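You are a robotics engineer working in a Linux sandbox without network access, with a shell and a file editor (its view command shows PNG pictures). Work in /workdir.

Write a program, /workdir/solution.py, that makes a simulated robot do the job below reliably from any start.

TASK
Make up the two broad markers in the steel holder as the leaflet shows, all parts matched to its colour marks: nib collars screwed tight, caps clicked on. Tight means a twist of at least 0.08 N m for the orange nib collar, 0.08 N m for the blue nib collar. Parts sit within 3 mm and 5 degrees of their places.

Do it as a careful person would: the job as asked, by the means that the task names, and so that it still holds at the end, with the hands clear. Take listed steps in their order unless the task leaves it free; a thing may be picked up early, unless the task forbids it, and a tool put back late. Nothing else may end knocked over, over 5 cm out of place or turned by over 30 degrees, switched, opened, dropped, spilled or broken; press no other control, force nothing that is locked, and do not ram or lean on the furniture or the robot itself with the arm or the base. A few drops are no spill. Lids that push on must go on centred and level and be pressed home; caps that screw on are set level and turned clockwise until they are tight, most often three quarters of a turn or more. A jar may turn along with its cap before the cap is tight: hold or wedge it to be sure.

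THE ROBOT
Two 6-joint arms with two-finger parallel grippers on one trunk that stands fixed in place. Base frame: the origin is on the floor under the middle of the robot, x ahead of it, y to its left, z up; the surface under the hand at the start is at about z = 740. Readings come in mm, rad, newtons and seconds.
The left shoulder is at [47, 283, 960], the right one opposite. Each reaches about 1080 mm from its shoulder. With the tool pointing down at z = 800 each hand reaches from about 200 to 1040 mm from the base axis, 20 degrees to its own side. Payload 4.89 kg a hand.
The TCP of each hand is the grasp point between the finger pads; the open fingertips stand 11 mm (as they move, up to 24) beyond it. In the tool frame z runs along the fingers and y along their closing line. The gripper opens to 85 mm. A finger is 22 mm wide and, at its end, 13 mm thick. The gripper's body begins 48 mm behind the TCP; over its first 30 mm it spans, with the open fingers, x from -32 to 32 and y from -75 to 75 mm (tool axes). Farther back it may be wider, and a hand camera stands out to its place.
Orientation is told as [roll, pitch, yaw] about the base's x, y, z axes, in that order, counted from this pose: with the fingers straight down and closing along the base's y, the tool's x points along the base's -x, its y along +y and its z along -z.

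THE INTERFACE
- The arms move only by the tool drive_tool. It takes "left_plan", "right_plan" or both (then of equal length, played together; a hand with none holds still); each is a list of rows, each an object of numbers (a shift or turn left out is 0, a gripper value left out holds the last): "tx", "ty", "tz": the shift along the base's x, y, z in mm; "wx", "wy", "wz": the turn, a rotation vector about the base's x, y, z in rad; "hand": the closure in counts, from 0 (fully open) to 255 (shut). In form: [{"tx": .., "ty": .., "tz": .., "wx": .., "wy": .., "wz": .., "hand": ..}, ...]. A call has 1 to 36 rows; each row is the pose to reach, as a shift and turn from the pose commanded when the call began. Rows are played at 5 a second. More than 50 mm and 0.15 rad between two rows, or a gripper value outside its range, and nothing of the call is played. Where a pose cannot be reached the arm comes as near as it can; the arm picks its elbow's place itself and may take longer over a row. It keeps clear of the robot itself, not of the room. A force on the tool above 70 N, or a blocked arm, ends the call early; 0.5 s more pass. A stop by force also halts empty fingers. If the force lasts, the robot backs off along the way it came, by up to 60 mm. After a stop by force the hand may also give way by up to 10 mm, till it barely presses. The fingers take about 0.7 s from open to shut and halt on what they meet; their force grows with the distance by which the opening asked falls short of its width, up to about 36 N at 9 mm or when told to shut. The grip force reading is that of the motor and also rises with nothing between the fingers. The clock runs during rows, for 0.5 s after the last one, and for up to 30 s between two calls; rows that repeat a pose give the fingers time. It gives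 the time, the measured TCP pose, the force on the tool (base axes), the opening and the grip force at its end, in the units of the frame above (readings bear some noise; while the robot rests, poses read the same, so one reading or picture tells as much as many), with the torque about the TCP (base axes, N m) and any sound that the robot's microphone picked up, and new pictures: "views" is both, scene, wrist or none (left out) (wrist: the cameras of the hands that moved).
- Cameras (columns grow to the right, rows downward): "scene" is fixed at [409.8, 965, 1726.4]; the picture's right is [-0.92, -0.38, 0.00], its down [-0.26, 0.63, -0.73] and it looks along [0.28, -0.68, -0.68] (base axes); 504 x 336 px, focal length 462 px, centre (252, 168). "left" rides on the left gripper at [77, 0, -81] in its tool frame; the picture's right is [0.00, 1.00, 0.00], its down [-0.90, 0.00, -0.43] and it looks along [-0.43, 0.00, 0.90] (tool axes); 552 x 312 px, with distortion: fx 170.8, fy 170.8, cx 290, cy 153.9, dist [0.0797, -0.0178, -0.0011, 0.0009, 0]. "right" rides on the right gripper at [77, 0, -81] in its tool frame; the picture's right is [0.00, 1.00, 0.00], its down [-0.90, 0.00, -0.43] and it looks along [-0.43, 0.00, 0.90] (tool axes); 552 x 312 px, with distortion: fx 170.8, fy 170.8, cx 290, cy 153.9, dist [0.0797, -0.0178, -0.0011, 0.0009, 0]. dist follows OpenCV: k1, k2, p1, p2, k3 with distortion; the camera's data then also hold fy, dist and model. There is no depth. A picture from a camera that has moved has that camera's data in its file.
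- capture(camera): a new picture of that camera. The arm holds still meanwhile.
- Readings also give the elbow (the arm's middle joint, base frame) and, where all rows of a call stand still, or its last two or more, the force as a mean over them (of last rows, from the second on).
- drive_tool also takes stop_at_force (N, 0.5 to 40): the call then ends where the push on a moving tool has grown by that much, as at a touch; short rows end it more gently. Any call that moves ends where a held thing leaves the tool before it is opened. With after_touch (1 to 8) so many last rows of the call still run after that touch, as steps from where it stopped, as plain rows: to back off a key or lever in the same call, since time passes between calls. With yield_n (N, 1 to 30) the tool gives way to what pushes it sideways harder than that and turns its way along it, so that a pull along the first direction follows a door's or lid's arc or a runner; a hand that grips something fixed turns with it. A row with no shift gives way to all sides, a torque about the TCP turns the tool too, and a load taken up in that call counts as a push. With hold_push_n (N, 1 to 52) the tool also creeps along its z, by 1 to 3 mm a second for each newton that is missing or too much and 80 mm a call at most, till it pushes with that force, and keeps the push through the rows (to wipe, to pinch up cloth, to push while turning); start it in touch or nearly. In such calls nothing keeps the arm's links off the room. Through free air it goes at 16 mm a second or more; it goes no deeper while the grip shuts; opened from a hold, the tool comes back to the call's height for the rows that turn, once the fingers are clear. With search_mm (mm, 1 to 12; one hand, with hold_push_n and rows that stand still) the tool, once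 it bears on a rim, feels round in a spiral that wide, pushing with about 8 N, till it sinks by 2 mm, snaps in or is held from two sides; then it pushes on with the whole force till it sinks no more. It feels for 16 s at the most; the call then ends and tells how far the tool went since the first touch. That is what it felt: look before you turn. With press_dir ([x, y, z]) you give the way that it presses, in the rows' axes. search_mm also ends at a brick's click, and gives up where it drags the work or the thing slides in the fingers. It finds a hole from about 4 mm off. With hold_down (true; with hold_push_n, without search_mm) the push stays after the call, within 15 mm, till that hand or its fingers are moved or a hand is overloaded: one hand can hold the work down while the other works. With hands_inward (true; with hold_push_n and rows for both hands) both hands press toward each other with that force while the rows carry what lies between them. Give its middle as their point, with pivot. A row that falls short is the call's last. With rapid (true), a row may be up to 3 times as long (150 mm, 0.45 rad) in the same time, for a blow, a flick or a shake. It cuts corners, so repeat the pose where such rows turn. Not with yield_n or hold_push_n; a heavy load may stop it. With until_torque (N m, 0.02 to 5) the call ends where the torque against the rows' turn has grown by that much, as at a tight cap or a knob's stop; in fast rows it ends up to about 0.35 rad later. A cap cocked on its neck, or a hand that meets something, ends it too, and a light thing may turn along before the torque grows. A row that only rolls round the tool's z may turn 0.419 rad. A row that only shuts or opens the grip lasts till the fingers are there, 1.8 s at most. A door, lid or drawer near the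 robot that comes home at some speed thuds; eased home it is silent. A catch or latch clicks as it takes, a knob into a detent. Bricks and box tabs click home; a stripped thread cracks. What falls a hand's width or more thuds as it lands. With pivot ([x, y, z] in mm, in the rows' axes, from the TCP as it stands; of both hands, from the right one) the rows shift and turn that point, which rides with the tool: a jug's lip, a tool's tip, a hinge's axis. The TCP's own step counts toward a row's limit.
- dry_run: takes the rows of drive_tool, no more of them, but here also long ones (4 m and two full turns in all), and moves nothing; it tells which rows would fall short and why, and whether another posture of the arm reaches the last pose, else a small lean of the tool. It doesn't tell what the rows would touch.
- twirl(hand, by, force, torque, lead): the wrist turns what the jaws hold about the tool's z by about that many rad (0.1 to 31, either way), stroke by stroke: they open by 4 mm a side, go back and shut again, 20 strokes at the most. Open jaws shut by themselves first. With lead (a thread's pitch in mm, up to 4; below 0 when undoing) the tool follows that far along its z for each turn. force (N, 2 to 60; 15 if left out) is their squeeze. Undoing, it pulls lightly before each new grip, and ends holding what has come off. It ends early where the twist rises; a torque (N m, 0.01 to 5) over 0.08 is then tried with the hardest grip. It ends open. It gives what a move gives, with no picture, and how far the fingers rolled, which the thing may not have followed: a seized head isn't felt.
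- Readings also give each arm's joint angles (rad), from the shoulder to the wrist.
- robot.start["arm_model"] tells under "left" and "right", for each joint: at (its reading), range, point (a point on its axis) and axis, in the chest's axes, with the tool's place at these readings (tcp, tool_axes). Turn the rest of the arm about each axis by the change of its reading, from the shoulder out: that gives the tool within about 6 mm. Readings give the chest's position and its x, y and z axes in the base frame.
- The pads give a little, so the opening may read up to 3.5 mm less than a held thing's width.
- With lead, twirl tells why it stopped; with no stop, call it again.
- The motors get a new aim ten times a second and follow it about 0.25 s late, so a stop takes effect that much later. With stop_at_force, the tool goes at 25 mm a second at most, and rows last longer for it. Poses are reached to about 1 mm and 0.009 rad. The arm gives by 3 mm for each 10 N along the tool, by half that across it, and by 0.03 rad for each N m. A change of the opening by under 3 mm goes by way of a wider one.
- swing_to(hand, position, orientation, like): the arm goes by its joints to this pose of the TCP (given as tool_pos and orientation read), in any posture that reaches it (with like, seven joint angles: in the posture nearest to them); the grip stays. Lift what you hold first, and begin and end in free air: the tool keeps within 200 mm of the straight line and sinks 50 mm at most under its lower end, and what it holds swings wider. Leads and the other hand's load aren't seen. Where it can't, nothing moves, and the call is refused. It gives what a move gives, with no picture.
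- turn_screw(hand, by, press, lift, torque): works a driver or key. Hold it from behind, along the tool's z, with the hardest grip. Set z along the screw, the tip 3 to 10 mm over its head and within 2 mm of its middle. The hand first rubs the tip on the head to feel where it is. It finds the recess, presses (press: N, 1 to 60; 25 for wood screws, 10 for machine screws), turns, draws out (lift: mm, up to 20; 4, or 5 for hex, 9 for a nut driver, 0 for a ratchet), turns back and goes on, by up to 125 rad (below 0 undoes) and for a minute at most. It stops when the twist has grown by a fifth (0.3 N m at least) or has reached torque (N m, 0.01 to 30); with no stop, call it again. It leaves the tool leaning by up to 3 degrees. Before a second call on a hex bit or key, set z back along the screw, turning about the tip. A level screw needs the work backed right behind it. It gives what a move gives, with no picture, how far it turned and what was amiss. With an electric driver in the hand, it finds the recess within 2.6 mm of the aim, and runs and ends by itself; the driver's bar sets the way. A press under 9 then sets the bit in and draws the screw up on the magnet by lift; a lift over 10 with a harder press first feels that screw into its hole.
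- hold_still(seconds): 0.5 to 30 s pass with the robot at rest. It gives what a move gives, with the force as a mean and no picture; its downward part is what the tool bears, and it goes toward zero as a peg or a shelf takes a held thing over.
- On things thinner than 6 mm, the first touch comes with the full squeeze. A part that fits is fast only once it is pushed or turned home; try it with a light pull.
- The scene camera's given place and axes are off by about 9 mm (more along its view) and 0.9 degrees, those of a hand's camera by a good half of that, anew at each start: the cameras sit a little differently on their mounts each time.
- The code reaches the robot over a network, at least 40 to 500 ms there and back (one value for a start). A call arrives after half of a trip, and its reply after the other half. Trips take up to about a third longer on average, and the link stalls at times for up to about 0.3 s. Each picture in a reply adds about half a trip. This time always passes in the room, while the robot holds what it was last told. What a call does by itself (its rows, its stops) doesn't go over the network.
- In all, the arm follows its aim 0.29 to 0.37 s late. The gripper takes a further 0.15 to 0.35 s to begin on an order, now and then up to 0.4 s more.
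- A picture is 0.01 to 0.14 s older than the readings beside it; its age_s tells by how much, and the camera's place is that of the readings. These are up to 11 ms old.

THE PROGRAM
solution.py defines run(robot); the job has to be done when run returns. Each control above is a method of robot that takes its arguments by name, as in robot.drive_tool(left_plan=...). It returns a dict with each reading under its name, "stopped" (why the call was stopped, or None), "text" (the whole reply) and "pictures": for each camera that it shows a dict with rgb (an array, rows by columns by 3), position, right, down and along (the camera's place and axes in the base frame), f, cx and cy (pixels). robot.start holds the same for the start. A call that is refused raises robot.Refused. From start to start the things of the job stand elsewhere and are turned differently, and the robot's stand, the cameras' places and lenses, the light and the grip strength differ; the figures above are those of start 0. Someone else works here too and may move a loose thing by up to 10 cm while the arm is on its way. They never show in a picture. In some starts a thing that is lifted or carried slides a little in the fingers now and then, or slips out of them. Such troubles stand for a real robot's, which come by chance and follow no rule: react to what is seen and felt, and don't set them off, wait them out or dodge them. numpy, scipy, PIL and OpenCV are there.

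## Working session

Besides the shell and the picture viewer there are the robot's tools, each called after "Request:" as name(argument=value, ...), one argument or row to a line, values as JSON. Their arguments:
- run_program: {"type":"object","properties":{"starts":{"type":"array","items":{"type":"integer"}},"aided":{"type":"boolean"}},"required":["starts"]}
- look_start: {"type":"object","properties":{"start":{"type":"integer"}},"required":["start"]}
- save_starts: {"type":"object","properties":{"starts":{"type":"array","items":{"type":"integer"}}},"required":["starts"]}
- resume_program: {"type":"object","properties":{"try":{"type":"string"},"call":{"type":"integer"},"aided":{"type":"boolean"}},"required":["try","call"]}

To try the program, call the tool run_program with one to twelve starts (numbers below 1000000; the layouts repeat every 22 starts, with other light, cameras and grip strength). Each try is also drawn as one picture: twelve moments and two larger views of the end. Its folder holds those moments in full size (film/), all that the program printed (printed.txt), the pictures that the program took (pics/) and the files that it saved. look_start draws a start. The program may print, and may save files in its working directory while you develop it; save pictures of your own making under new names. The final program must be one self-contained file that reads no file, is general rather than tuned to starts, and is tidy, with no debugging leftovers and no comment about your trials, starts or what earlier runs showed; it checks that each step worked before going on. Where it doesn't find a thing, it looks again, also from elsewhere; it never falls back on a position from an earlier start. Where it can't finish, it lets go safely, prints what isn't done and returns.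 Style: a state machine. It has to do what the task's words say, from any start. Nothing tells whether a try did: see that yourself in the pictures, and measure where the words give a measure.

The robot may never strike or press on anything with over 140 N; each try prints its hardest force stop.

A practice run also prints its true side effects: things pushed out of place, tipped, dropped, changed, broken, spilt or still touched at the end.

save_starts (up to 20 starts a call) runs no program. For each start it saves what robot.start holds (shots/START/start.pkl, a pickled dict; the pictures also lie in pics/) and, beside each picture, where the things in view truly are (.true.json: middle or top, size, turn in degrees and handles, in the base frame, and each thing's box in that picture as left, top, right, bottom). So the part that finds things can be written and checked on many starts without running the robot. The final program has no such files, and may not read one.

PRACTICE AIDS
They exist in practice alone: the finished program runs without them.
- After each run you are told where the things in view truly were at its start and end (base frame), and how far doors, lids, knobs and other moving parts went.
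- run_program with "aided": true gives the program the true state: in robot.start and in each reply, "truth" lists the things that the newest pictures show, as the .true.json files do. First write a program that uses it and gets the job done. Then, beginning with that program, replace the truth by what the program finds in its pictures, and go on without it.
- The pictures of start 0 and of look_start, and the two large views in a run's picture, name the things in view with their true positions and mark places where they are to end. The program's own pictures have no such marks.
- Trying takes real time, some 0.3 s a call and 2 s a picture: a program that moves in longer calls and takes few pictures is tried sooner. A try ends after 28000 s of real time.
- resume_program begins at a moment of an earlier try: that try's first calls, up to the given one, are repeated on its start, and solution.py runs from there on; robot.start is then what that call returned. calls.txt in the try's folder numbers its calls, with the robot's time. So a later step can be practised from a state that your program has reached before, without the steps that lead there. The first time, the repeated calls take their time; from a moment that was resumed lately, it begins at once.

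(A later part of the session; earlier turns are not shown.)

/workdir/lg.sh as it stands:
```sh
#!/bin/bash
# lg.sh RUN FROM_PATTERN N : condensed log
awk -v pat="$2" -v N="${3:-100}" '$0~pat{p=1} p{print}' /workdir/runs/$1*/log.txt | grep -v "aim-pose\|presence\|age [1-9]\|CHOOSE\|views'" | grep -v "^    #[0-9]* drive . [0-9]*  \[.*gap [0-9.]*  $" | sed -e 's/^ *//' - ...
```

View /workdir/runs/023_start65/film.png

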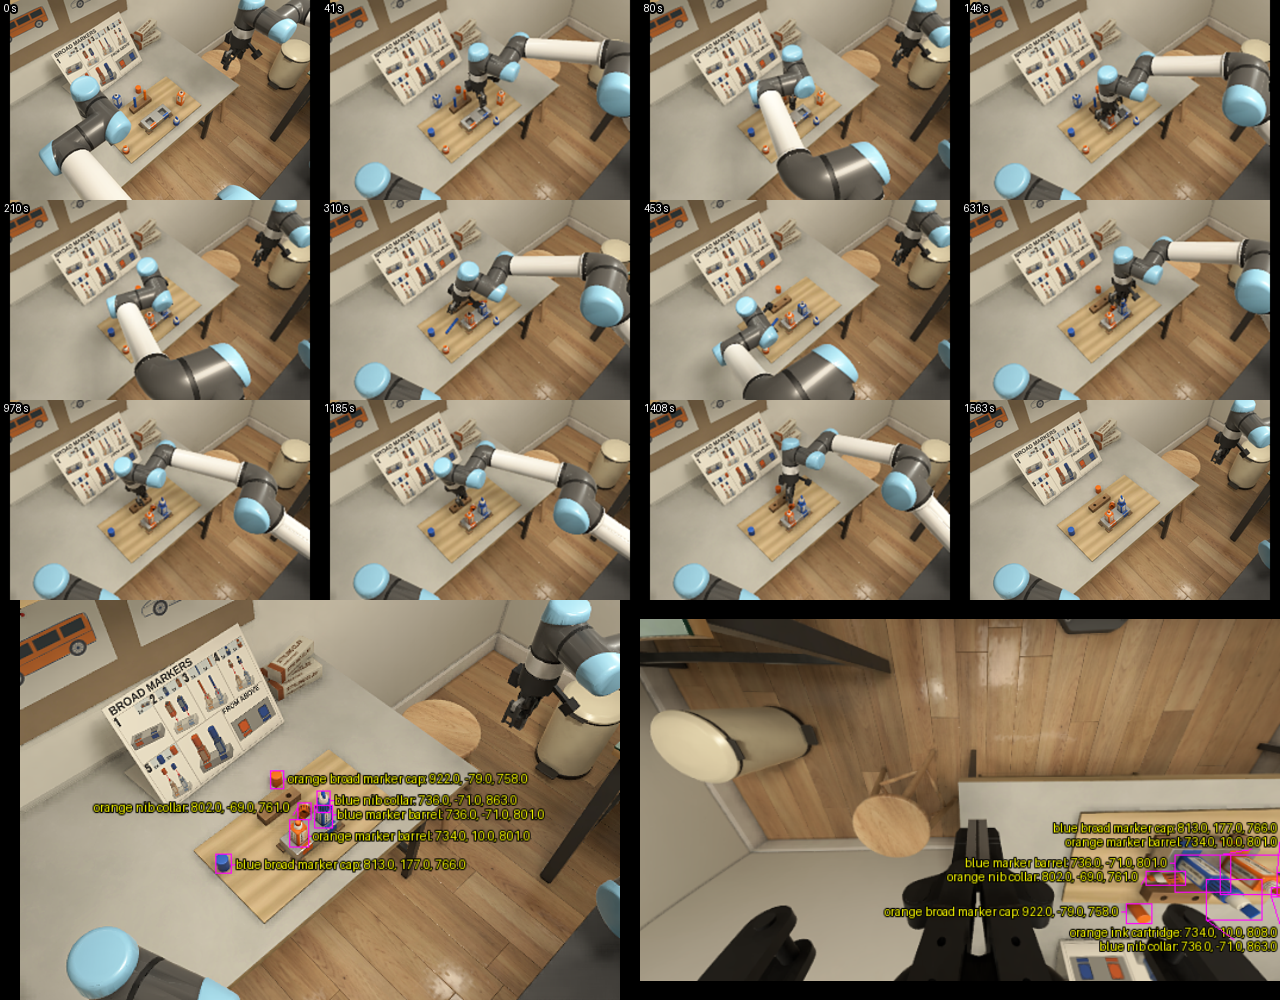

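```bash
cd /workdir && ./lg.sh 023_start65 '1141s' 400 | grep -v "b-t\|LOCATE" | head -70; cat src/b_shapes.py
```

```text
.find_part orange collar views 2 (array([785.9, -59.6, 761.9]), array([ 0.7, -0.7, -0.4]))
.adopt none
[1155s cpu 351] MAKE_ROOM orange collar
[1155s cpu 368] DRAG orange collar
.refine orange collar 0.82 [785.9 -59.8 761.9]
.adopt none
.plan_drag right tool [782.  -55.7 805. ] z [-0.24, 0.24, -0.94] shift [ 84.1 -85.6  -0. ]
#340 drive r 12 {'stop_a': 3} [783.  -54.6 804.3] f [-0.9 -0.4  0.6] gap 0.1  12 (right: touch 
#341 drive r 27 {'hold_p': 4} [ 866.6 -140.2  774.2] f [-1.7  2.   2.8] gap 0.1  
.find_part orange collar views 2 (array([790.7, -62. , 761.9]), array([ 0.7, -0.7, -0.4]))
.adopt none
[1226s cpu 390] MAKE_ROOM orange collar
[1226s cpu 405] DRAG orange collar
.refine orange collar 0.79 [790.5 -62.  761.9]
.adopt none
.plan_drag right tool [786.4 -58.  805. ] z [-0.24, 0.24, -0.94] shift [ 85.3 -84.4  -0. ]
#353 drive r 12 {'stop_a': 3} [788.3 -57.9 804.2] f [-0.2  0.5  0.6] gap 0.1  12 (right: touch 
#354 drive r 27 {'hold_p': 4} [ 872.7 -142.4  774.1] f [-1.6  1.2  1.7] gap 0.1  
.find_part orange collar views 2 (array([797.5, -63.5, 761.9]), array([ 0.6, -0.7, -0.4]))
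.adopt none
[1299s cpu 426] MAKE_ROOM orange collar
[1299s cpu 440] DRAG orange collar
.refine orange collar 0.83 [797.4 -63.2 761.9]
.adopt none
.plan_drag right tool [791.7 -48.  807.6] z [-0.34, 0.0, -0.94] shift [ 43.1 -82.6   0. ]
#367 drive r 6 {'stop_a': 3} [793.2 -47.6 804.3] f [-0.2  0.6  1. ] gap 0.1  6 (right: touch 
#368 drive r 22 {'hold_p': 4} [ 836.3 -130.7  777.2] f [-0.3 -0.6  0.1] gap 0.1  
.find_part orange collar views 2 (array([801.4, -67.3, 761.9]), array([ 0.6, -0.7, -0.4]))
.adopt none
[1365s cpu 463] MAKE_ROOM orange collar
[1365s cpu 478] DRAG orange collar
.refine orange collar 0.84 [801.1 -67.1 761.9]
.adopt none
.plan_drag right tool [793.7 -57.1 807.6] z [-0.24, 0.24, -0.94] shift [ 57.8 -69.   -0. ]
#379 drive r 6 {'stop_a': 3} [793.2 -55.3 807.6] f [ 0.6  0.9 -0.1] gap 0.1  5 (right: touch 
#380 drive r 21 {'hold_p': 4} [ 850.5 -125.1  773.7] f [-0.3  0.4 -0.3] gap 0.1  
.find_part orange collar views 2 (array([801.4, -67.1, 761.9]), array([ 0.6, -0.7, -0.4]))
.adopt none
[1430s cpu 500] MAKE_ROOM orange collar
[1430s cpu 515] DRAG orange collar
.refine orange collar 0.82 [801.1 -67.1 761.9]
.adopt none
.plan_drag right tool [798.  -62.3 805.1] z [-0.24, 0.24, -0.94] shift [ 20.1 -61.4   0. ]
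#389 drive r 6 {'stop_a': 3} [797.9 -61.  804.9] f [ 0.1  0.1 -0.7] gap 0.1  6 (right: touch 
#390 drive r 15 {'hold_p': 4} [ 817.9 -122.8  783. ] f [ 0.2 -0.4  0.1] gap 0.1  
.find_part orange collar views 2 (array([801.7, -67.8, 761.9]), array([ 0.6, -0.7, -0.4]))
.adopt none
[1491s cpu 535] MAKE_ROOM orange collar
[1491s cpu 551] DRAG orange collar
.refine orange collar 0.84 [801.7 -67.9 761.9]
.adopt none
.plan_drag right tool [798.4 -63.2 805. ] z [-0.24, 0.24, -0.94] shift [ 40.5 -83.9   0. ]
#399 drive r 6 {'stop_a': 3} [800.3 -61.3 804.5] f [-0.7  0.9  0.9] gap 0.1  6 (right: touch 
#400 drive r 22 {'hold_p': 4} [ 840.4 -144.2  773.2] f [-2.4  2.   4.6] gap 0.1  
.find_part orange collar views 2 (array([801.7, -68.7, 761.9]), array([ 0.6, -0.7, -0.4]))
[1556s cpu 565] GIVE_UP orange collar
[1556s cpu 565] LET_GO orange collar
[1556s cpu 565] FINISH orange collar
>>> not done: orange collar, orange cap, blue cap


# ---------------------------------------------------------------- shapes

HOLDER_TOP_HALF, BEVEL_DEPTH = (30.05, 72.9), 0.4
SOCKET_SPACING, SOCKET_HALF = 80.1, 16.77
MARK_X, MARK_HALF = -23.52, (4.14, 15.96)
BOARD_LEVEL, TABLE_LEVEL = -36.0, -44.0
BLOCK_X, BLOCK_LEVEL, SLOT_Y, SLOT_LEVEL = 115.0, -10.0, 32.0, -34.0
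LEAFLET_HALF, LEAFLET_HEIGHT, LEAFLET_LEAN = (97.0, 212.0), 267.0, np.radians(30)
LEAFLET_PRINT = {"orange": [(-90, 69), (51, 116), (51, 100), (58, 40), (117, 129), (69, 204)],
                 "blue": [(-164, 69), (0, 109), (0, 93), (6, 33), (157, 128), (35, 199)]}
OUTLINE_INSET = 0.4  # the colour seems to end this far inside a part's surface
OPENING_SPARE = 14.0
MOUNT_SPREAD = np.array([4.0, 4.0, 7.0, 0.007, 0.007, 0.007])


def fingertip(gap):
    """How far the fingertips stand beyond the TCP at an opening."""
    return np.sqrt(57.5 ** 2 - (gap / 2 - 5.7) ** 2) - 33.0


def finger_boxes(gap):
    """Boxes in the tool's frame that cover the fingers, their links and the palm."""
    tip, inner = fingertip(gap), gap / 2
    one_side = [((-11, inner, tip - 20), (11, inner + 9, tip)),
                ((-11, inner, tip - 38), (11, inner + 15, tip - 20)),
                ((-19, inner + 2, tip - 58), (19, inner + 32, tip - 38)),
                ((-20, 9, -85), (20, 63 + gap / 10, tip - 58))]
    mirrored = [((low[0], -high[1], low[2]), (high[0], -low[1], high[2])) for low, high in one_side]
    return one_side + mirrored + [((-32, -40, -90), (32, 40, -60))]


BODY_BOXES = [((-32, -40, -80), (32, 40, -48)), ((-66, -42, -150), (42, 42, -80)), ((42, -24, -125), (100, 24, -66))]


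@functools.lru_cache(16)
def hand_spheres(opening, closed):
    """Centres and radii of spheres that cover the hand while it closes from one opening to another."""
    tip, inner = fingertip(closed), opening / 2
    finger = [((-11, inner, tip - 38), (11, inner + 13, tip), 6, 0), ((-14, inner + 7, tip - 58), (14, inner + 28, tip - 42), 10, 4),
              ((-16, 40, -85), (16, 58 + opening / 7, tip - 62), 14, 5)]
    boxes = finger + [((low[0], -high[1], low[2]), (high[0], -low[1], high[2]), *rest) for low, high, *rest in finger]
    spheres = []
    for low, high, spacing, radius in boxes + [(np.add(low, 4), np.add(high, -4), 19, 8) for low, high in BODY_BOXES]:
        grid = np.array(list(itertools.product(*(np.linspace(a, b, 2 + int((b - a) / spacing)) for a, b in zip(low, high)))))
        shell = grid[(np.isclose(grid, low) | np.isclose(grid, high)).any(1)]
        spheres.append(np.c_[shell, np.full(len(shell), radius)])
    return np.vstack(spheres)


class Shape:
    """One kind of part: convex pieces stacked from the foot up, in the part's colour or white."""

    def __init__(self, pieces, width, seat, entry, play, hold, labels=(), square=False, leans=(0, 90)):
        self.pieces, self.labels, self.width, self.square = pieces, labels, width, square
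        self.seat, self.entry, self.play, self.hold, self.leans = seat, entry, play, hold, np.radians(leans)
        self.opening = width + OPENING_SPARE
        self.corners = np.vstack([corners for corners, _ in pieces])
        self.height = self.corners[:, 2].max()
        self.middle = np.array([0, 0, self.height / 2])
        self.sample_surface(6.5 if width > 20 else 4.5)

    def sample_surface(self, spacing):
        """Spreads points over the outside, with normals, colours and weights that favour small pieces."""
        planes = [ConvexHull(corners).equations for corners, _ in self.pieces]

        def depths(points):
            return [np.c_[points, np.ones(len(points))] @ piece.T for piece in planes]

        across = np.arange(-3, 4) * spacing
        grid = np.array(list(itertools.product(across, across, np.arange(-0.3 * spacing, self.height + spacing, spacing))))
        found = []
        for (_, coloured), piece, depth in zip(self.pieces, planes, depths(grid)):
            near = np.abs(depth.max(1)) <= spacing / 2 + 1e-6
            normals = piece[depth[near].argmax(1), :3]
            points = grid[near] - depth[near].max(1)[:, None] * normals
            outside = np.all([depth.max(1) > 0 for depth in depths(points + 0.5 * normals)], 0)
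            weight = 1 / outside.sum() ** 0.7 if coloured else 0.5 / outside.sum() ** 0.7
            found.append(np.c_[points, normals, np.full((len(points), 2), (coloured, weight))][outside])
        found = np.vstack(found)
        self.points, self.normals, self.coloured = found[:, :3], found[:, 3:6], found[:, 6] > 0
        self.weights = found[:, 7] / found[:, 7].sum()
        for label in self.labels:
            self.coloured &= ~np.all((self.points > label.min(0) - 0.5) & (self.points < label.max(0) + 0.5), 1)

    def exposure(self, directions):
        """How much each surface point counts when seen from each of the directions."""
        above = self.points[:, 2] - self.pieces[0][0][-1, 2]
        slopes = directions[:, None, :2] / np.maximum(-directions[:, None, 2:], 1e-3)
        hidden = (above > 0) & (np.linalg.norm(self.points[:, :2] + slopes * above[:, None], axis=2) < self.width / 2)
        return np.maximum(directions @ self.normals.T, 0) * self.weights * ~hidden


def barrel_shape():
    label = np.array([(15.6, -10.1, 32.7), (15.6, 10.1, 32.7), (15.6, 10.1, 75.2), (15.6, -10.1, 75.2)])
    pieces = [(prism(rectangle(15.6, 15.6, 2), OUTLINE_INSET, 80.3), True), (prism(circle(9.7), 80.3, 90), False)]
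    labels = [label @ turn(Z * quarter * np.pi / 2).T for quarter in range(4)]
    return Shape(pieces, 32, seat=-28, entry=28, play=20, hold=(34, 80), labels=labels, square=True)


def collar_shape():
    pieces = [(prism(circle(14.2), OUTLINE_INSET, 24.6, circle(14.7)), True), (prism(circle(10.9), 24.6, 41.3, circle(10.3)), False),
              (prism(rectangle(2.8, 7.3), 41.3, 54), True)]
    return Shape(pieces, 30, seat=52, entry=20, play=7.5, hold=(0, 24), leans=(0, 90, 111))


# seat: height of the foot over the holder's top when in place; entry: how far it sinks from the first
# possible touch; play: how far over its seat it may stand once it has gone in; hold: the stretch of
# the axis that the pads may bear on; leans: how it can come to rest
SHAPES = {"barrel": barrel_shape(),
          "cartridge": Shape([(prism(circle(6.3), OUTLINE_INSET, 95.0), True)], 13, seat=-24, entry=86, play=50, hold=(30, 96)),
          "collar": collar_shape(),
          "cap": Shape([(prism(circle(14.7), OUTLINE_INSET, 37), True)], 30, seat=76.4, entry=30, play=3.5, hold=(0, 37))}


@dataclass(eq=False)
class Solid:
    """Something to keep clear of, taken as an upright prism with a rounded rectangular footprint."""
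    centre: np.ndarray
    yaw: float
    half: tuple
    top: float
    rounding: float = 0.0

    def aside(self, points):
        """Horizontal distance of points from the footprint, negative inside."""
        x, y = points[..., 0] - self.centre[0], points[..., 1] - self.centre[1]
        cos, sin = np.cos(self.yaw), np.sin(self.yaw)
        u = np.abs(cos * x + sin * y) - (self.half[0] - self.rounding)
        v = np.abs(cos * y - sin * x) - (self.half[1] - self.rounding)
        return np.hypot(np.maximum(u, 0), np.maximum(v, 0)) + np.minimum(np.maximum(u, v), 0) - self.rounding

    def distance(self, points):
        aside, above = self.aside(points), points[..., 2] - self.top
        return np.hypot(np.maximum(aside, 0), np.maximum(above, 0)) + np.minimum(np.maximum(aside, above), 0)

    def cover(self, points, margin):
        """The height at which points would keep a margin from the solid."""
        return np.where(self.aside(points) < margin, self.top + margin, 0)


class Leaflet(Solid):
    """The leaflet on its stand; its face leans back from the near side of the footprint."""

    def face_height(self, points):
        ahead = (points[..., :2] - self.centre[:2]) @ (np.cos(self.yaw), np.sin(self.yaw)) + self.half[0]
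        return self.centre[2] + ahead / np.tan(LEAFLET_LEAN)

    def distance(self, points):
        return np.maximum(super().distance(points), (points[..., 2] - self.face_height(points)) * np.sin(LEAFLET_LEAN))

    def cover(self, points, margin):
        return np.minimum(super().cover(points, margin), self.face_height(points) + margin / np.sin(LEAFLET_LEAN))


@dataclass(eq=False)
class Part:
    colour: str
    kind: str
    pose: np.ndarray = None
    views: list = field(default_factory=list)  # the pictures since it last moved
    last_place: np.ndarray = None
    seated: bool = False
    fastened: bool = False
    done: bool = False
    ends_known: bool = False
    searches: int = 0
    failures: int = 0

    def __str__(self):
        return f"{self.colour} {self.kind}"

    def lose(self):
        """Forgets where the part is, so that it is looked for afresh."""
        self.last_place = self.last_place if self.pose is None else self.middle
        self.pose, self.views, self.searches = None, [], 0
        self.seated = self.fastened = self.done = self.ends_known = False

    @property
    def shape(self):
        return SHAPES[self.kind]

    @property
    def middle(self):
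        return carry(self.pose, self.shape.middle)

    @property
    def axis(self):
        return self.pose[:3, 2]

    @property
    def standing(self):
        return abs(self.axis[2]) > 0.99

    def solid(self):
        corners = carry(self.pose, self.shape.corners)
        lead = self.pose[:3, 0] if self.standing else self.axis
        yaw = np.arctan2(lead[1], lead[0])
        flat = corners @ turn(Z * yaw)
        low, high = flat.min(0), flat.max(0)
        half = (high - low)[:2] / 2
        rounding = half.min() if self.standing and not self.shape.square else 1.0
        return Solid(turn(Z * yaw) @ (low + high) / 2, yaw, half, high[2], rounding)
```

```bash
cd /workdir && cat t25.py; cat edit.py; cat src/e_scene.py
```

```text
import sys; sys.argv=['x','0','0']
from ideal import *
for seed in range(12):
    rb=Fake();job=Job(rb);rb.job=job;s=job.scene
    for a in job.crew.arms: a.bias=np.eye(4);a.aim=a.pose;rb.T[a.side]=a.pose
    layout(seed,s);g=np.random.default_rng(seed)
    p=s.parts[[3,3,5,7,1,7][seed%6]]
    for q in s.parts[:s.parts.index(p)]: q.pose=s.seat(q);q.seated=True
    for k in range(10000):
        xy=carry(s.holder.pose,(g.uniform(40,100),g.uniform(-50,50),0));R=turn(Z*(np.pi/2+g.normal()*.3))@turn(Y*np.pi/2)
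        p.pose=frame(R,xy-R@p.shape.middle);p.pose=shifted(p.pose,Z*(748.4-carry(p.pose,p.shape.corners)[:,2].min()))
        if min(q.aside(carry(p.pose,p.shape.points)).min() for q in s.solids([p])[2:])>0: break
    print(seed,p,p.middle-s.holder.place[:3],p.axis)
    for it in range(3):
        t=time.process_time();leg=job.planner.plan(p)
        if leg: print('   grip',leg.cost);break
        r=job.planner.plan_drag(p);print('   drag',r and (r[0].side,r[1][:3,3]-s.holder.place[:3],r[1][:3,2],r[2]),'%.0fs'%(time.process_time()-t))
        if not r: break
        p.pose=shifted(p.pose,r[2])
import re
def sub(f,a,b,n=1):
    f='/workdir/'+f;s=open(f).read(); assert s.count(a)>=1,(f,a); open(f,'w').write(s.replace(a,b,n))
def method(f,name,text):
    """replace a whole def (method or function) by name"""
    f='/workdir/'+f;s=open(f).read()
    m=re.search(r'^( *)def '+name+r'\(.*?(?=\n\n+(?:\1(?:def |@|# ---)|[^\s])|\n*\Z)',s,re.S|re.M); assert m,name
    open(f,'w').write(s[:m.start()]+text.strip('\n')+s[m.end():])


# ---------------------------------------------------------------- the workplace

PROPPED_LEAN = np.radians(60)  # of a long part that has fallen against something


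def spin_about_z(points, yaws):
    """The points turned about z by each of the yaws: an array of yaws by points by 3."""
    cos, sin = np.cos(yaws)[:, None], np.sin(yaws)[:, None]
    x, y, z = points.T
    return np.stack([cos * x - sin * y, sin * x + cos * y, z + 0 * cos], -1)


class Scene:
    """What is known about the things on the table."""

    def __init__(self):
        self.holder = self.leaflet = None
        self.parts = [Part(colour, kind) for kind in KINDS for colour in COLOURS]
        self.random = np.random.default_rng(1)

    def part(self, colour, kind):
        return next(part for part in self.parts if (part.colour, part.kind) == (colour, kind))

    def missing(self):
        return [part for part in self.parts if part.pose is None]

    def fixtures(self):
        boxes = [(0, (3000, 3000), TABLE_LEVEL), (40, (130, 230), BOARD_LEVEL), (0, (39, 82), BOARD_LEVEL + 9),
                 (0, (31, 74), 0), (BLOCK_X, (17, 60), BLOCK_LEVEL)]
        place, pose = self.holder.place, self.holder.pose
        return [Solid(carry(pose, (x, 0, 0)), place[3], half, place[2] + top) for x, half, top in boxes]

    def solids(self, without=()):
        parts = [part.solid() for part in self.parts if part.pose is not None and part not in without]
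        return self.fixtures() + parts + ([self.leaflet] if self.leaflet else [])

    def level(self, points):
        """The height of what a thing at these places would rest on."""
        return np.max([np.where(solid.aside(points) < 0, solid.top, 0) for solid in self.fixtures()], 0)

    def slots(self):
        return [self.holder.pose @ frame(origin=(BLOCK_X, y, SLOT_LEVEL)) for y in (SLOT_Y, -SLOT_Y)]

    def seat(self, part):
        """Where the part belongs: in its socket, or on the axis of the barrel that stands there."""
        seat, barrel = self.holder.seat(part.colour, part.kind), self.part(part.colour, "barrel")
        if barrel.seated:
            seat[:2, 3] = barrel.pose[:2, 3]
        return seat

    def release_pose(self, part):
        """Where the fingers can let go; a cartridge slides the last bit into its barrel by itself."""
        return shifted(self.seat(part), Z * 16 * (part.kind == "cartridge"))

    def round_seat(self, part):
        """The solids round a part's seat, with what is built there cut off where the part will cover it."""
        stack = [other for other in self.parts if other.colour == part.colour and other.seated and other is not part]
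        solids = self.solids(stack + [part])
        if stack:
            solids.append(stack[0].solid())
            if part.kind != "cartridge":
                solids[-1].top = self.seat(part)[2, 3]
        return solids

    def take_in(self, view, held=None):
        """Keeps a new picture, and forgets each loose part that is no longer where it was."""
        for part in self.parts:
            if part.pose is not None and not part.seated and part is not held and self.presence(part, view) < 0.3:
                print(f"the {part} is no longer where it was")
                part.lose()
            part.views = part.views[-19:] + [view]
            if part.pose is not None:
                view.paint_out(view.bare, part)

    def presence(self, part, view):
        """The share of the part's coloured surface that shows its colour; 1 where the view can't tell."""
        shape, points = part.shape, carry(part.pose, part.shape.points)
        facing = shape.exposure(unit(view.eye - part.middle)[None] @ part.pose[:3, :3])[0] * shape.coloured
        pixels = view.project(points)
        hits = sample(view.mask[part.colour], pixels)
        seen = facing * sample(view.free, pixels) * np.maximum(sample(view.lit, pixels), hits)
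        seen *= in_sight(view, points, self.solids([part]))
        return seen @ hits / seen.sum() if seen.sum() > 0.5 * facing.sum() and view.scale(part.middle) > 0.4 else 1.0

    def track_holder(self, view, reach=12):
        """Follows a shift of the holder by up to some pixels; tells whether it was seen."""
        holder, before, fits = self.holder, self.holder.place, []
        for shift, spread, handicap in ((0.0, (1, 1, 0.05, 0.01), 0.0), (holder.best_shift(view, reach)[0], (9, 9, 0.05, 0.03), 0.1)):
            share = holder.adjust([view], shifts=[shift], spread=spread)[0] / max(holder.shown(view), 0.3)
            fits.append((share - handicap, holder.place))
            holder.place = before
        share, place = max(fits, key=lambda fit: fit[0])
        if share > 0.45:
            self.move_holder(place)
        return share > 0.45

    def move_holder(self, place):
        """Notes a new place of the holder, and of what stands in it."""
        before, self.holder.place = self.holder.pose, place
        for part in self.parts:
            if part.seated:
                part.pose = self.holder.pose @ inverse(before) @ part.pose

    def track_barrel(self, colour, views):
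        """Fits the place of a seated barrel within the play of its socket; tells whether it is there."""
        marker = [part for part in self.parts if part.colour == colour]
        hiding = self.solids(marker)
        return fit_part(marker[0], views, (0.7, 0.7, 0, 0, 0, 0.02), hiding)[0] > 0.35

    def fit_in_seat(self, part, views):
        """Looks for the part on the axis of its seat; returns the share of its edges that fit, and its pose."""
        seat, options = self.seat(part), {"solids": self.round_seat(part)}
        spread = (0.7, 0.7, 2, 0.005, 0.005, 0.02 if part.shape.square else 0.4)
        share, pose = best_fit(part, [shifted(seat, Z * lift) for lift in np.arange(0, part.shape.entry + 4, 4)], views, spread, **options)
        if part.kind == "collar":
            share, pose = best_fit(part, [pose @ frame(turn(Z * k * np.pi / 4)) for k in range(4)], views, spread, **options)
        return share, pose

    def set_in_seat(self, part, pose):
        """Notes a seated part's pose. If that is off its socket, the holder has been pushed along."""
        offset = (pose - self.holder.seat(part.colour, part.kind))[:2, 3]
        if np.linalg.norm(offset) > 2.5:
            self.move_holder(self.holder.place + (*offset, 0, 0))
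            barrel = self.part(part.colour, "barrel")
            barrel.pose = None if barrel is part else shifted(barrel.pose, (pose - barrel.pose)[:3, 3] * (1, 1, 0))
        part.pose, part.seated = pose, True

    def over_seat(self, part):
        return part.pose[2, 3] - self.seat(part)[2, 3]

    def find_leaflet(self, views):
        """Searches behind the board for the place where the leaflet's coloured drawings match."""
        best = np.array([*carry(self.holder.pose, (330, 0, 0))[:2], self.holder.place[3]])
        table, lean = self.holder.place[2] + TABLE_LEVEL, LEAFLET_LEAN
        for steps, counts in (((10, 10, 0.07), (15, 28, 8)), ((3, 3, 0.02), (4, 4, 4))):
            places = best + steps * np.array(list(itertools.product(*(range(-n, n + 1) for n in counts))))
            score = 0.0
            for colour, spots in LEAFLET_PRINT.items():
                spots = np.array([(up * np.sin(lean), across, table + up * np.cos(lean)) for across, up in spots])
                points = spin_about_z(spots, places[:, 2]) + (places * (1, 1, 0))[:, None]
                hits, seen = 0.0, 0.5
                for view in views:
                    pixels = view.project(points)
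                    hits = hits + sample(cv2.blur(view.mask[colour], (3, 3)) * view.free, pixels)
                    seen = seen + sample(view.free, pixels)
                score = score + (hits / seen).mean(1) / len(COLOURS)
            best = places[score.argmax()]
        if score.max() > 0.4:
            centre = np.array([*best[:2], table]) + turn(Z * best[2]) @ X * LEAFLET_HALF[0]
            self.leaflet = Leaflet(centre, best[2], LEAFLET_HALF, table + LEAFLET_HEIGHT)
        return self.leaflet is not None

    def evidence(self, view, part):
        """Two maps: where the part's colour is seen and unexplained, and where the picture can tell."""
        telling = view.free * np.maximum(view.lit, view.mask[part.colour])
        for other in self.parts:
            if other is not part and other.pose is not None:
                view.paint_out(telling, other)
        for colour in COLOURS:
            if colour != part.colour:
                telling *= 1 - view.mask[colour]
        return view.mask[part.colour] * telling, telling

    def seeds(self, part, views, maps):
        """Places where the views agree that something of the part's colour rests."""
        grid = np.stack(np.meshgrid(np.arange(-230.0, 380, 5), np.arange(-620.0, 620, 5), [0.0]), -1)[:, :, 0]
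        grid = carry(self.holder.pose, grid)
        grid[..., 2] = self.level(grid) + part.shape.width / 2
        hits, seen = 0.0, 1.0
        for view, (coloured, telling) in zip(views, maps):
            pixels = view.project(grid)
            hits, seen = hits + sample(coloured, pixels), seen + sample(telling, pixels)
        votes = cv2.GaussianBlur(hits / seen, (0, 0), part.shape.width / 25)
        if self.leaflet:
            votes[self.leaflet.distance(grid) < 0] = 0
        peaks = (votes > max(0.2, 0.4 * votes.max())) & (votes >= cv2.dilate(votes, np.ones((9, 9))))
        return grid[peaks][np.argsort(-votes[peaks])[:4]]

    def climb(self, part, seed, lean, views, maps):
        """Resting poses near a seed that agree best with the colour maps, each with its agreement."""
        shape, tries = part.shape, 12
        rest = frame(turn(Y * lean)) @ frame(origin=-13 * Z)
        rest = shifted(rest, -Z * carry(rest, shape.corners)[:, 2].min())
        best = np.array([(*seed[:2], yaw) for yaw in np.arange(8 if lean else 3) * np.pi / 4])
        for size in (1.0, 0.8, 0.6, 0.4, 0.25, 0.15):
            steps = self.random.normal(size=(len(best), tries, 3)) * size * (7, 7, 0.3)
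            steps[:, 0] = 0
            places = (best[:, None] + steps).reshape(-1, 3)
            origins = np.c_[places[:, :2], self.level(places)]
            points = spin_about_z(carry(rest, shape.points), places[:, 2]) + origins[:, None]
            axes = spin_about_z(rest[:3, :3].T, places[:, 2])
            gain, area = 0.0, 0.04
            for view, (coloured, telling) in zip(views, maps):
                facing = shape.exposure((axes * unit(view.eye - origins)[:, None]).sum(2))
                pixels = view.project(points)
                hits, seen = sample(coloured, pixels), sample(telling, pixels)
                gain = gain + (facing * np.where(shape.coloured, 2 * hits - seen, -0.7 * hits)).sum(1)
                area = area + (facing * shape.coloured * (0.75 * seen + 0.25)).sum(1)
            winners = np.arange(len(best)) * tries + gain.reshape(-1, tries).argmax(1)
            best = places[winners]
        winners = winners[np.argsort(-gain[winners])[:3 if lean else 1]]
        return [(gain[k] / area[k], frame(turn(Z * places[k, 2]), origins[k]) @ rest) for k in winners]

    def find_part(self, part, views):
        """Searches the whole table for a part; sets its pose if one place fits well."""
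        part.pose = None
        solids = self.solids()
        maps = [self.evidence(view, part) for view in views]
        guesses = [(1.0, slot) for slot in self.slots()] if part.kind == "cartridge" else []
        best, best_share = None, 0.55
        leans = [*part.shape.leans, PROPPED_LEAN] if part.last_place is not None and part.shape.height > 60 else part.shape.leans
        for searching in (False, True):
            for seed in self.seeds(part, views, maps) if searching else ():
                useful = [k for k, view in enumerate(views) if view.sees(seed) and in_sight(view, seed[None], solids)[0]]
                useful = sorted(useful, key=lambda k: np.linalg.norm(views[k].eye - seed))[:8]
                for lean in leans if useful else ():
                    guesses += self.climb(part, seed, lean, [views[k] for k in useful], [maps[k] for k in useful])
            for agreement, pose in sorted(guesses, key=lambda guess: -guess[0])[:3 * len(leans) + 1]:
                trial = Part(part.colour, part.kind, pose)
                share = self.refine(trial, views, solids) if agreement > 0.1 else 0.0
                if share > best_share:
                    best, best_share = trial.pose, share
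            if best is not None:
                break
            guesses = []
        part.pose = best

    def open_end(self, cap):
        """Above zero if the pictures show the cap's foot to be its open end, below zero if it is the top.

        A closed end is evenly bright; an open one shows a dark bore within a lighter rim."""
        solids, ends = self.solids([cap]), []
        for height, outward in ((0, -cap.axis), (cap.shape.height, cap.axis)):
            middle = carry(cap.pose, prism(circle(4, 8), height, height, circle(8, 8)))
            rim = carry(cap.pose, prism(circle(12.2), height, height, circle(13.0)))
            ratios, weights = [0.75], [1e-6]
            for view in cap.views:
                facing = unit(view.eye - middle[0]) @ outward
                sharpness = facing * view.scale(middle[0])
                if min(sharpness, facing) > 0.45 and view.sees(rim).all() and in_sight(view, middle, solids).all():
                    inner, outer = (sample(view.image.mean(2), view.project(points)) for points in (middle, rim))
                    ratios.append((np.percentile(inner, 35) + 2) / (np.percentile(outer, 35) + 2))
                    weights.append(sharpness ** 3)
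            ends.append(np.average(ratios, weights=weights))
        return ends[1] - ends[0]

    def rested(self, part):
        """The resting pose on a level surface that is nearest to the part's pose."""
        shape, axis = part.shape, part.axis
        lean = min([*shape.leans, np.pi], key=lambda lean: abs(lean - angle_between(axis, Z)))
        rotation = turn(Z * np.arctan2(axis[1], axis[0])) @ turn(Y * lean)
        if not (shape.square and 0 < lean < np.pi):
            rotation = rotation @ turn(Z * np.arctan2(*(part.pose[:3, 0] @ rotation)[1::-1]))
        pose = frame(rotation, part.middle - rotation @ shape.middle)
        corners = carry(pose, shape.corners if lean == np.pi else shape.pieces[0][0])
        levels = self.level(corners)
        if part.kind == "cartridge" and lean in (0, np.pi):
            levels = np.r_[levels, self.slots()[0][2, 3]]
        drops = levels + OUTLINE_INSET - corners[:, 2].min()
        return shifted(pose, Z * drops[np.abs(drops).argmin()])

    def refine(self, part, views, solids):
        """Fits a loose part, resting level if that fits as well; returns the share of its edges that fit."""
        views = sorted([view for view in views if view.sees(carry(part.pose, part.shape.corners)).mean() > 0.3],
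                       key=lambda view: np.linalg.norm(view.eye - part.middle))[:8]
        if part.kind == "cartridge" and not part.standing:  # its sides fit wherever it lies along them
            slid = [shifted(part.pose, slide * part.axis) for slide in range(-30, 31, 6)]
            _, part.pose = best_fit(part, slid, views, (6, 6, 2, 0.1, 0.1, 0.3), solids=solids, reaches=(4, 3, 2, 1.5))
        share, count = fit_part(part, views, (6, 6, 2, 0.1, 0.1, 0.3), solids, reaches=(4, 3, 2, 1.5))
        level = Part(part.colour, part.kind, self.rested(part))
        level_share, _ = fit_part(level, views, (4, 4, 0.1, 0, 0, 0.2), solids)
        if level_share > share - (0.25 if angle_between(part.axis, level.axis) < 0.1 else 0.08):
            part.pose, share = level.pose, level_share
        return share * count / (count + 8)
```

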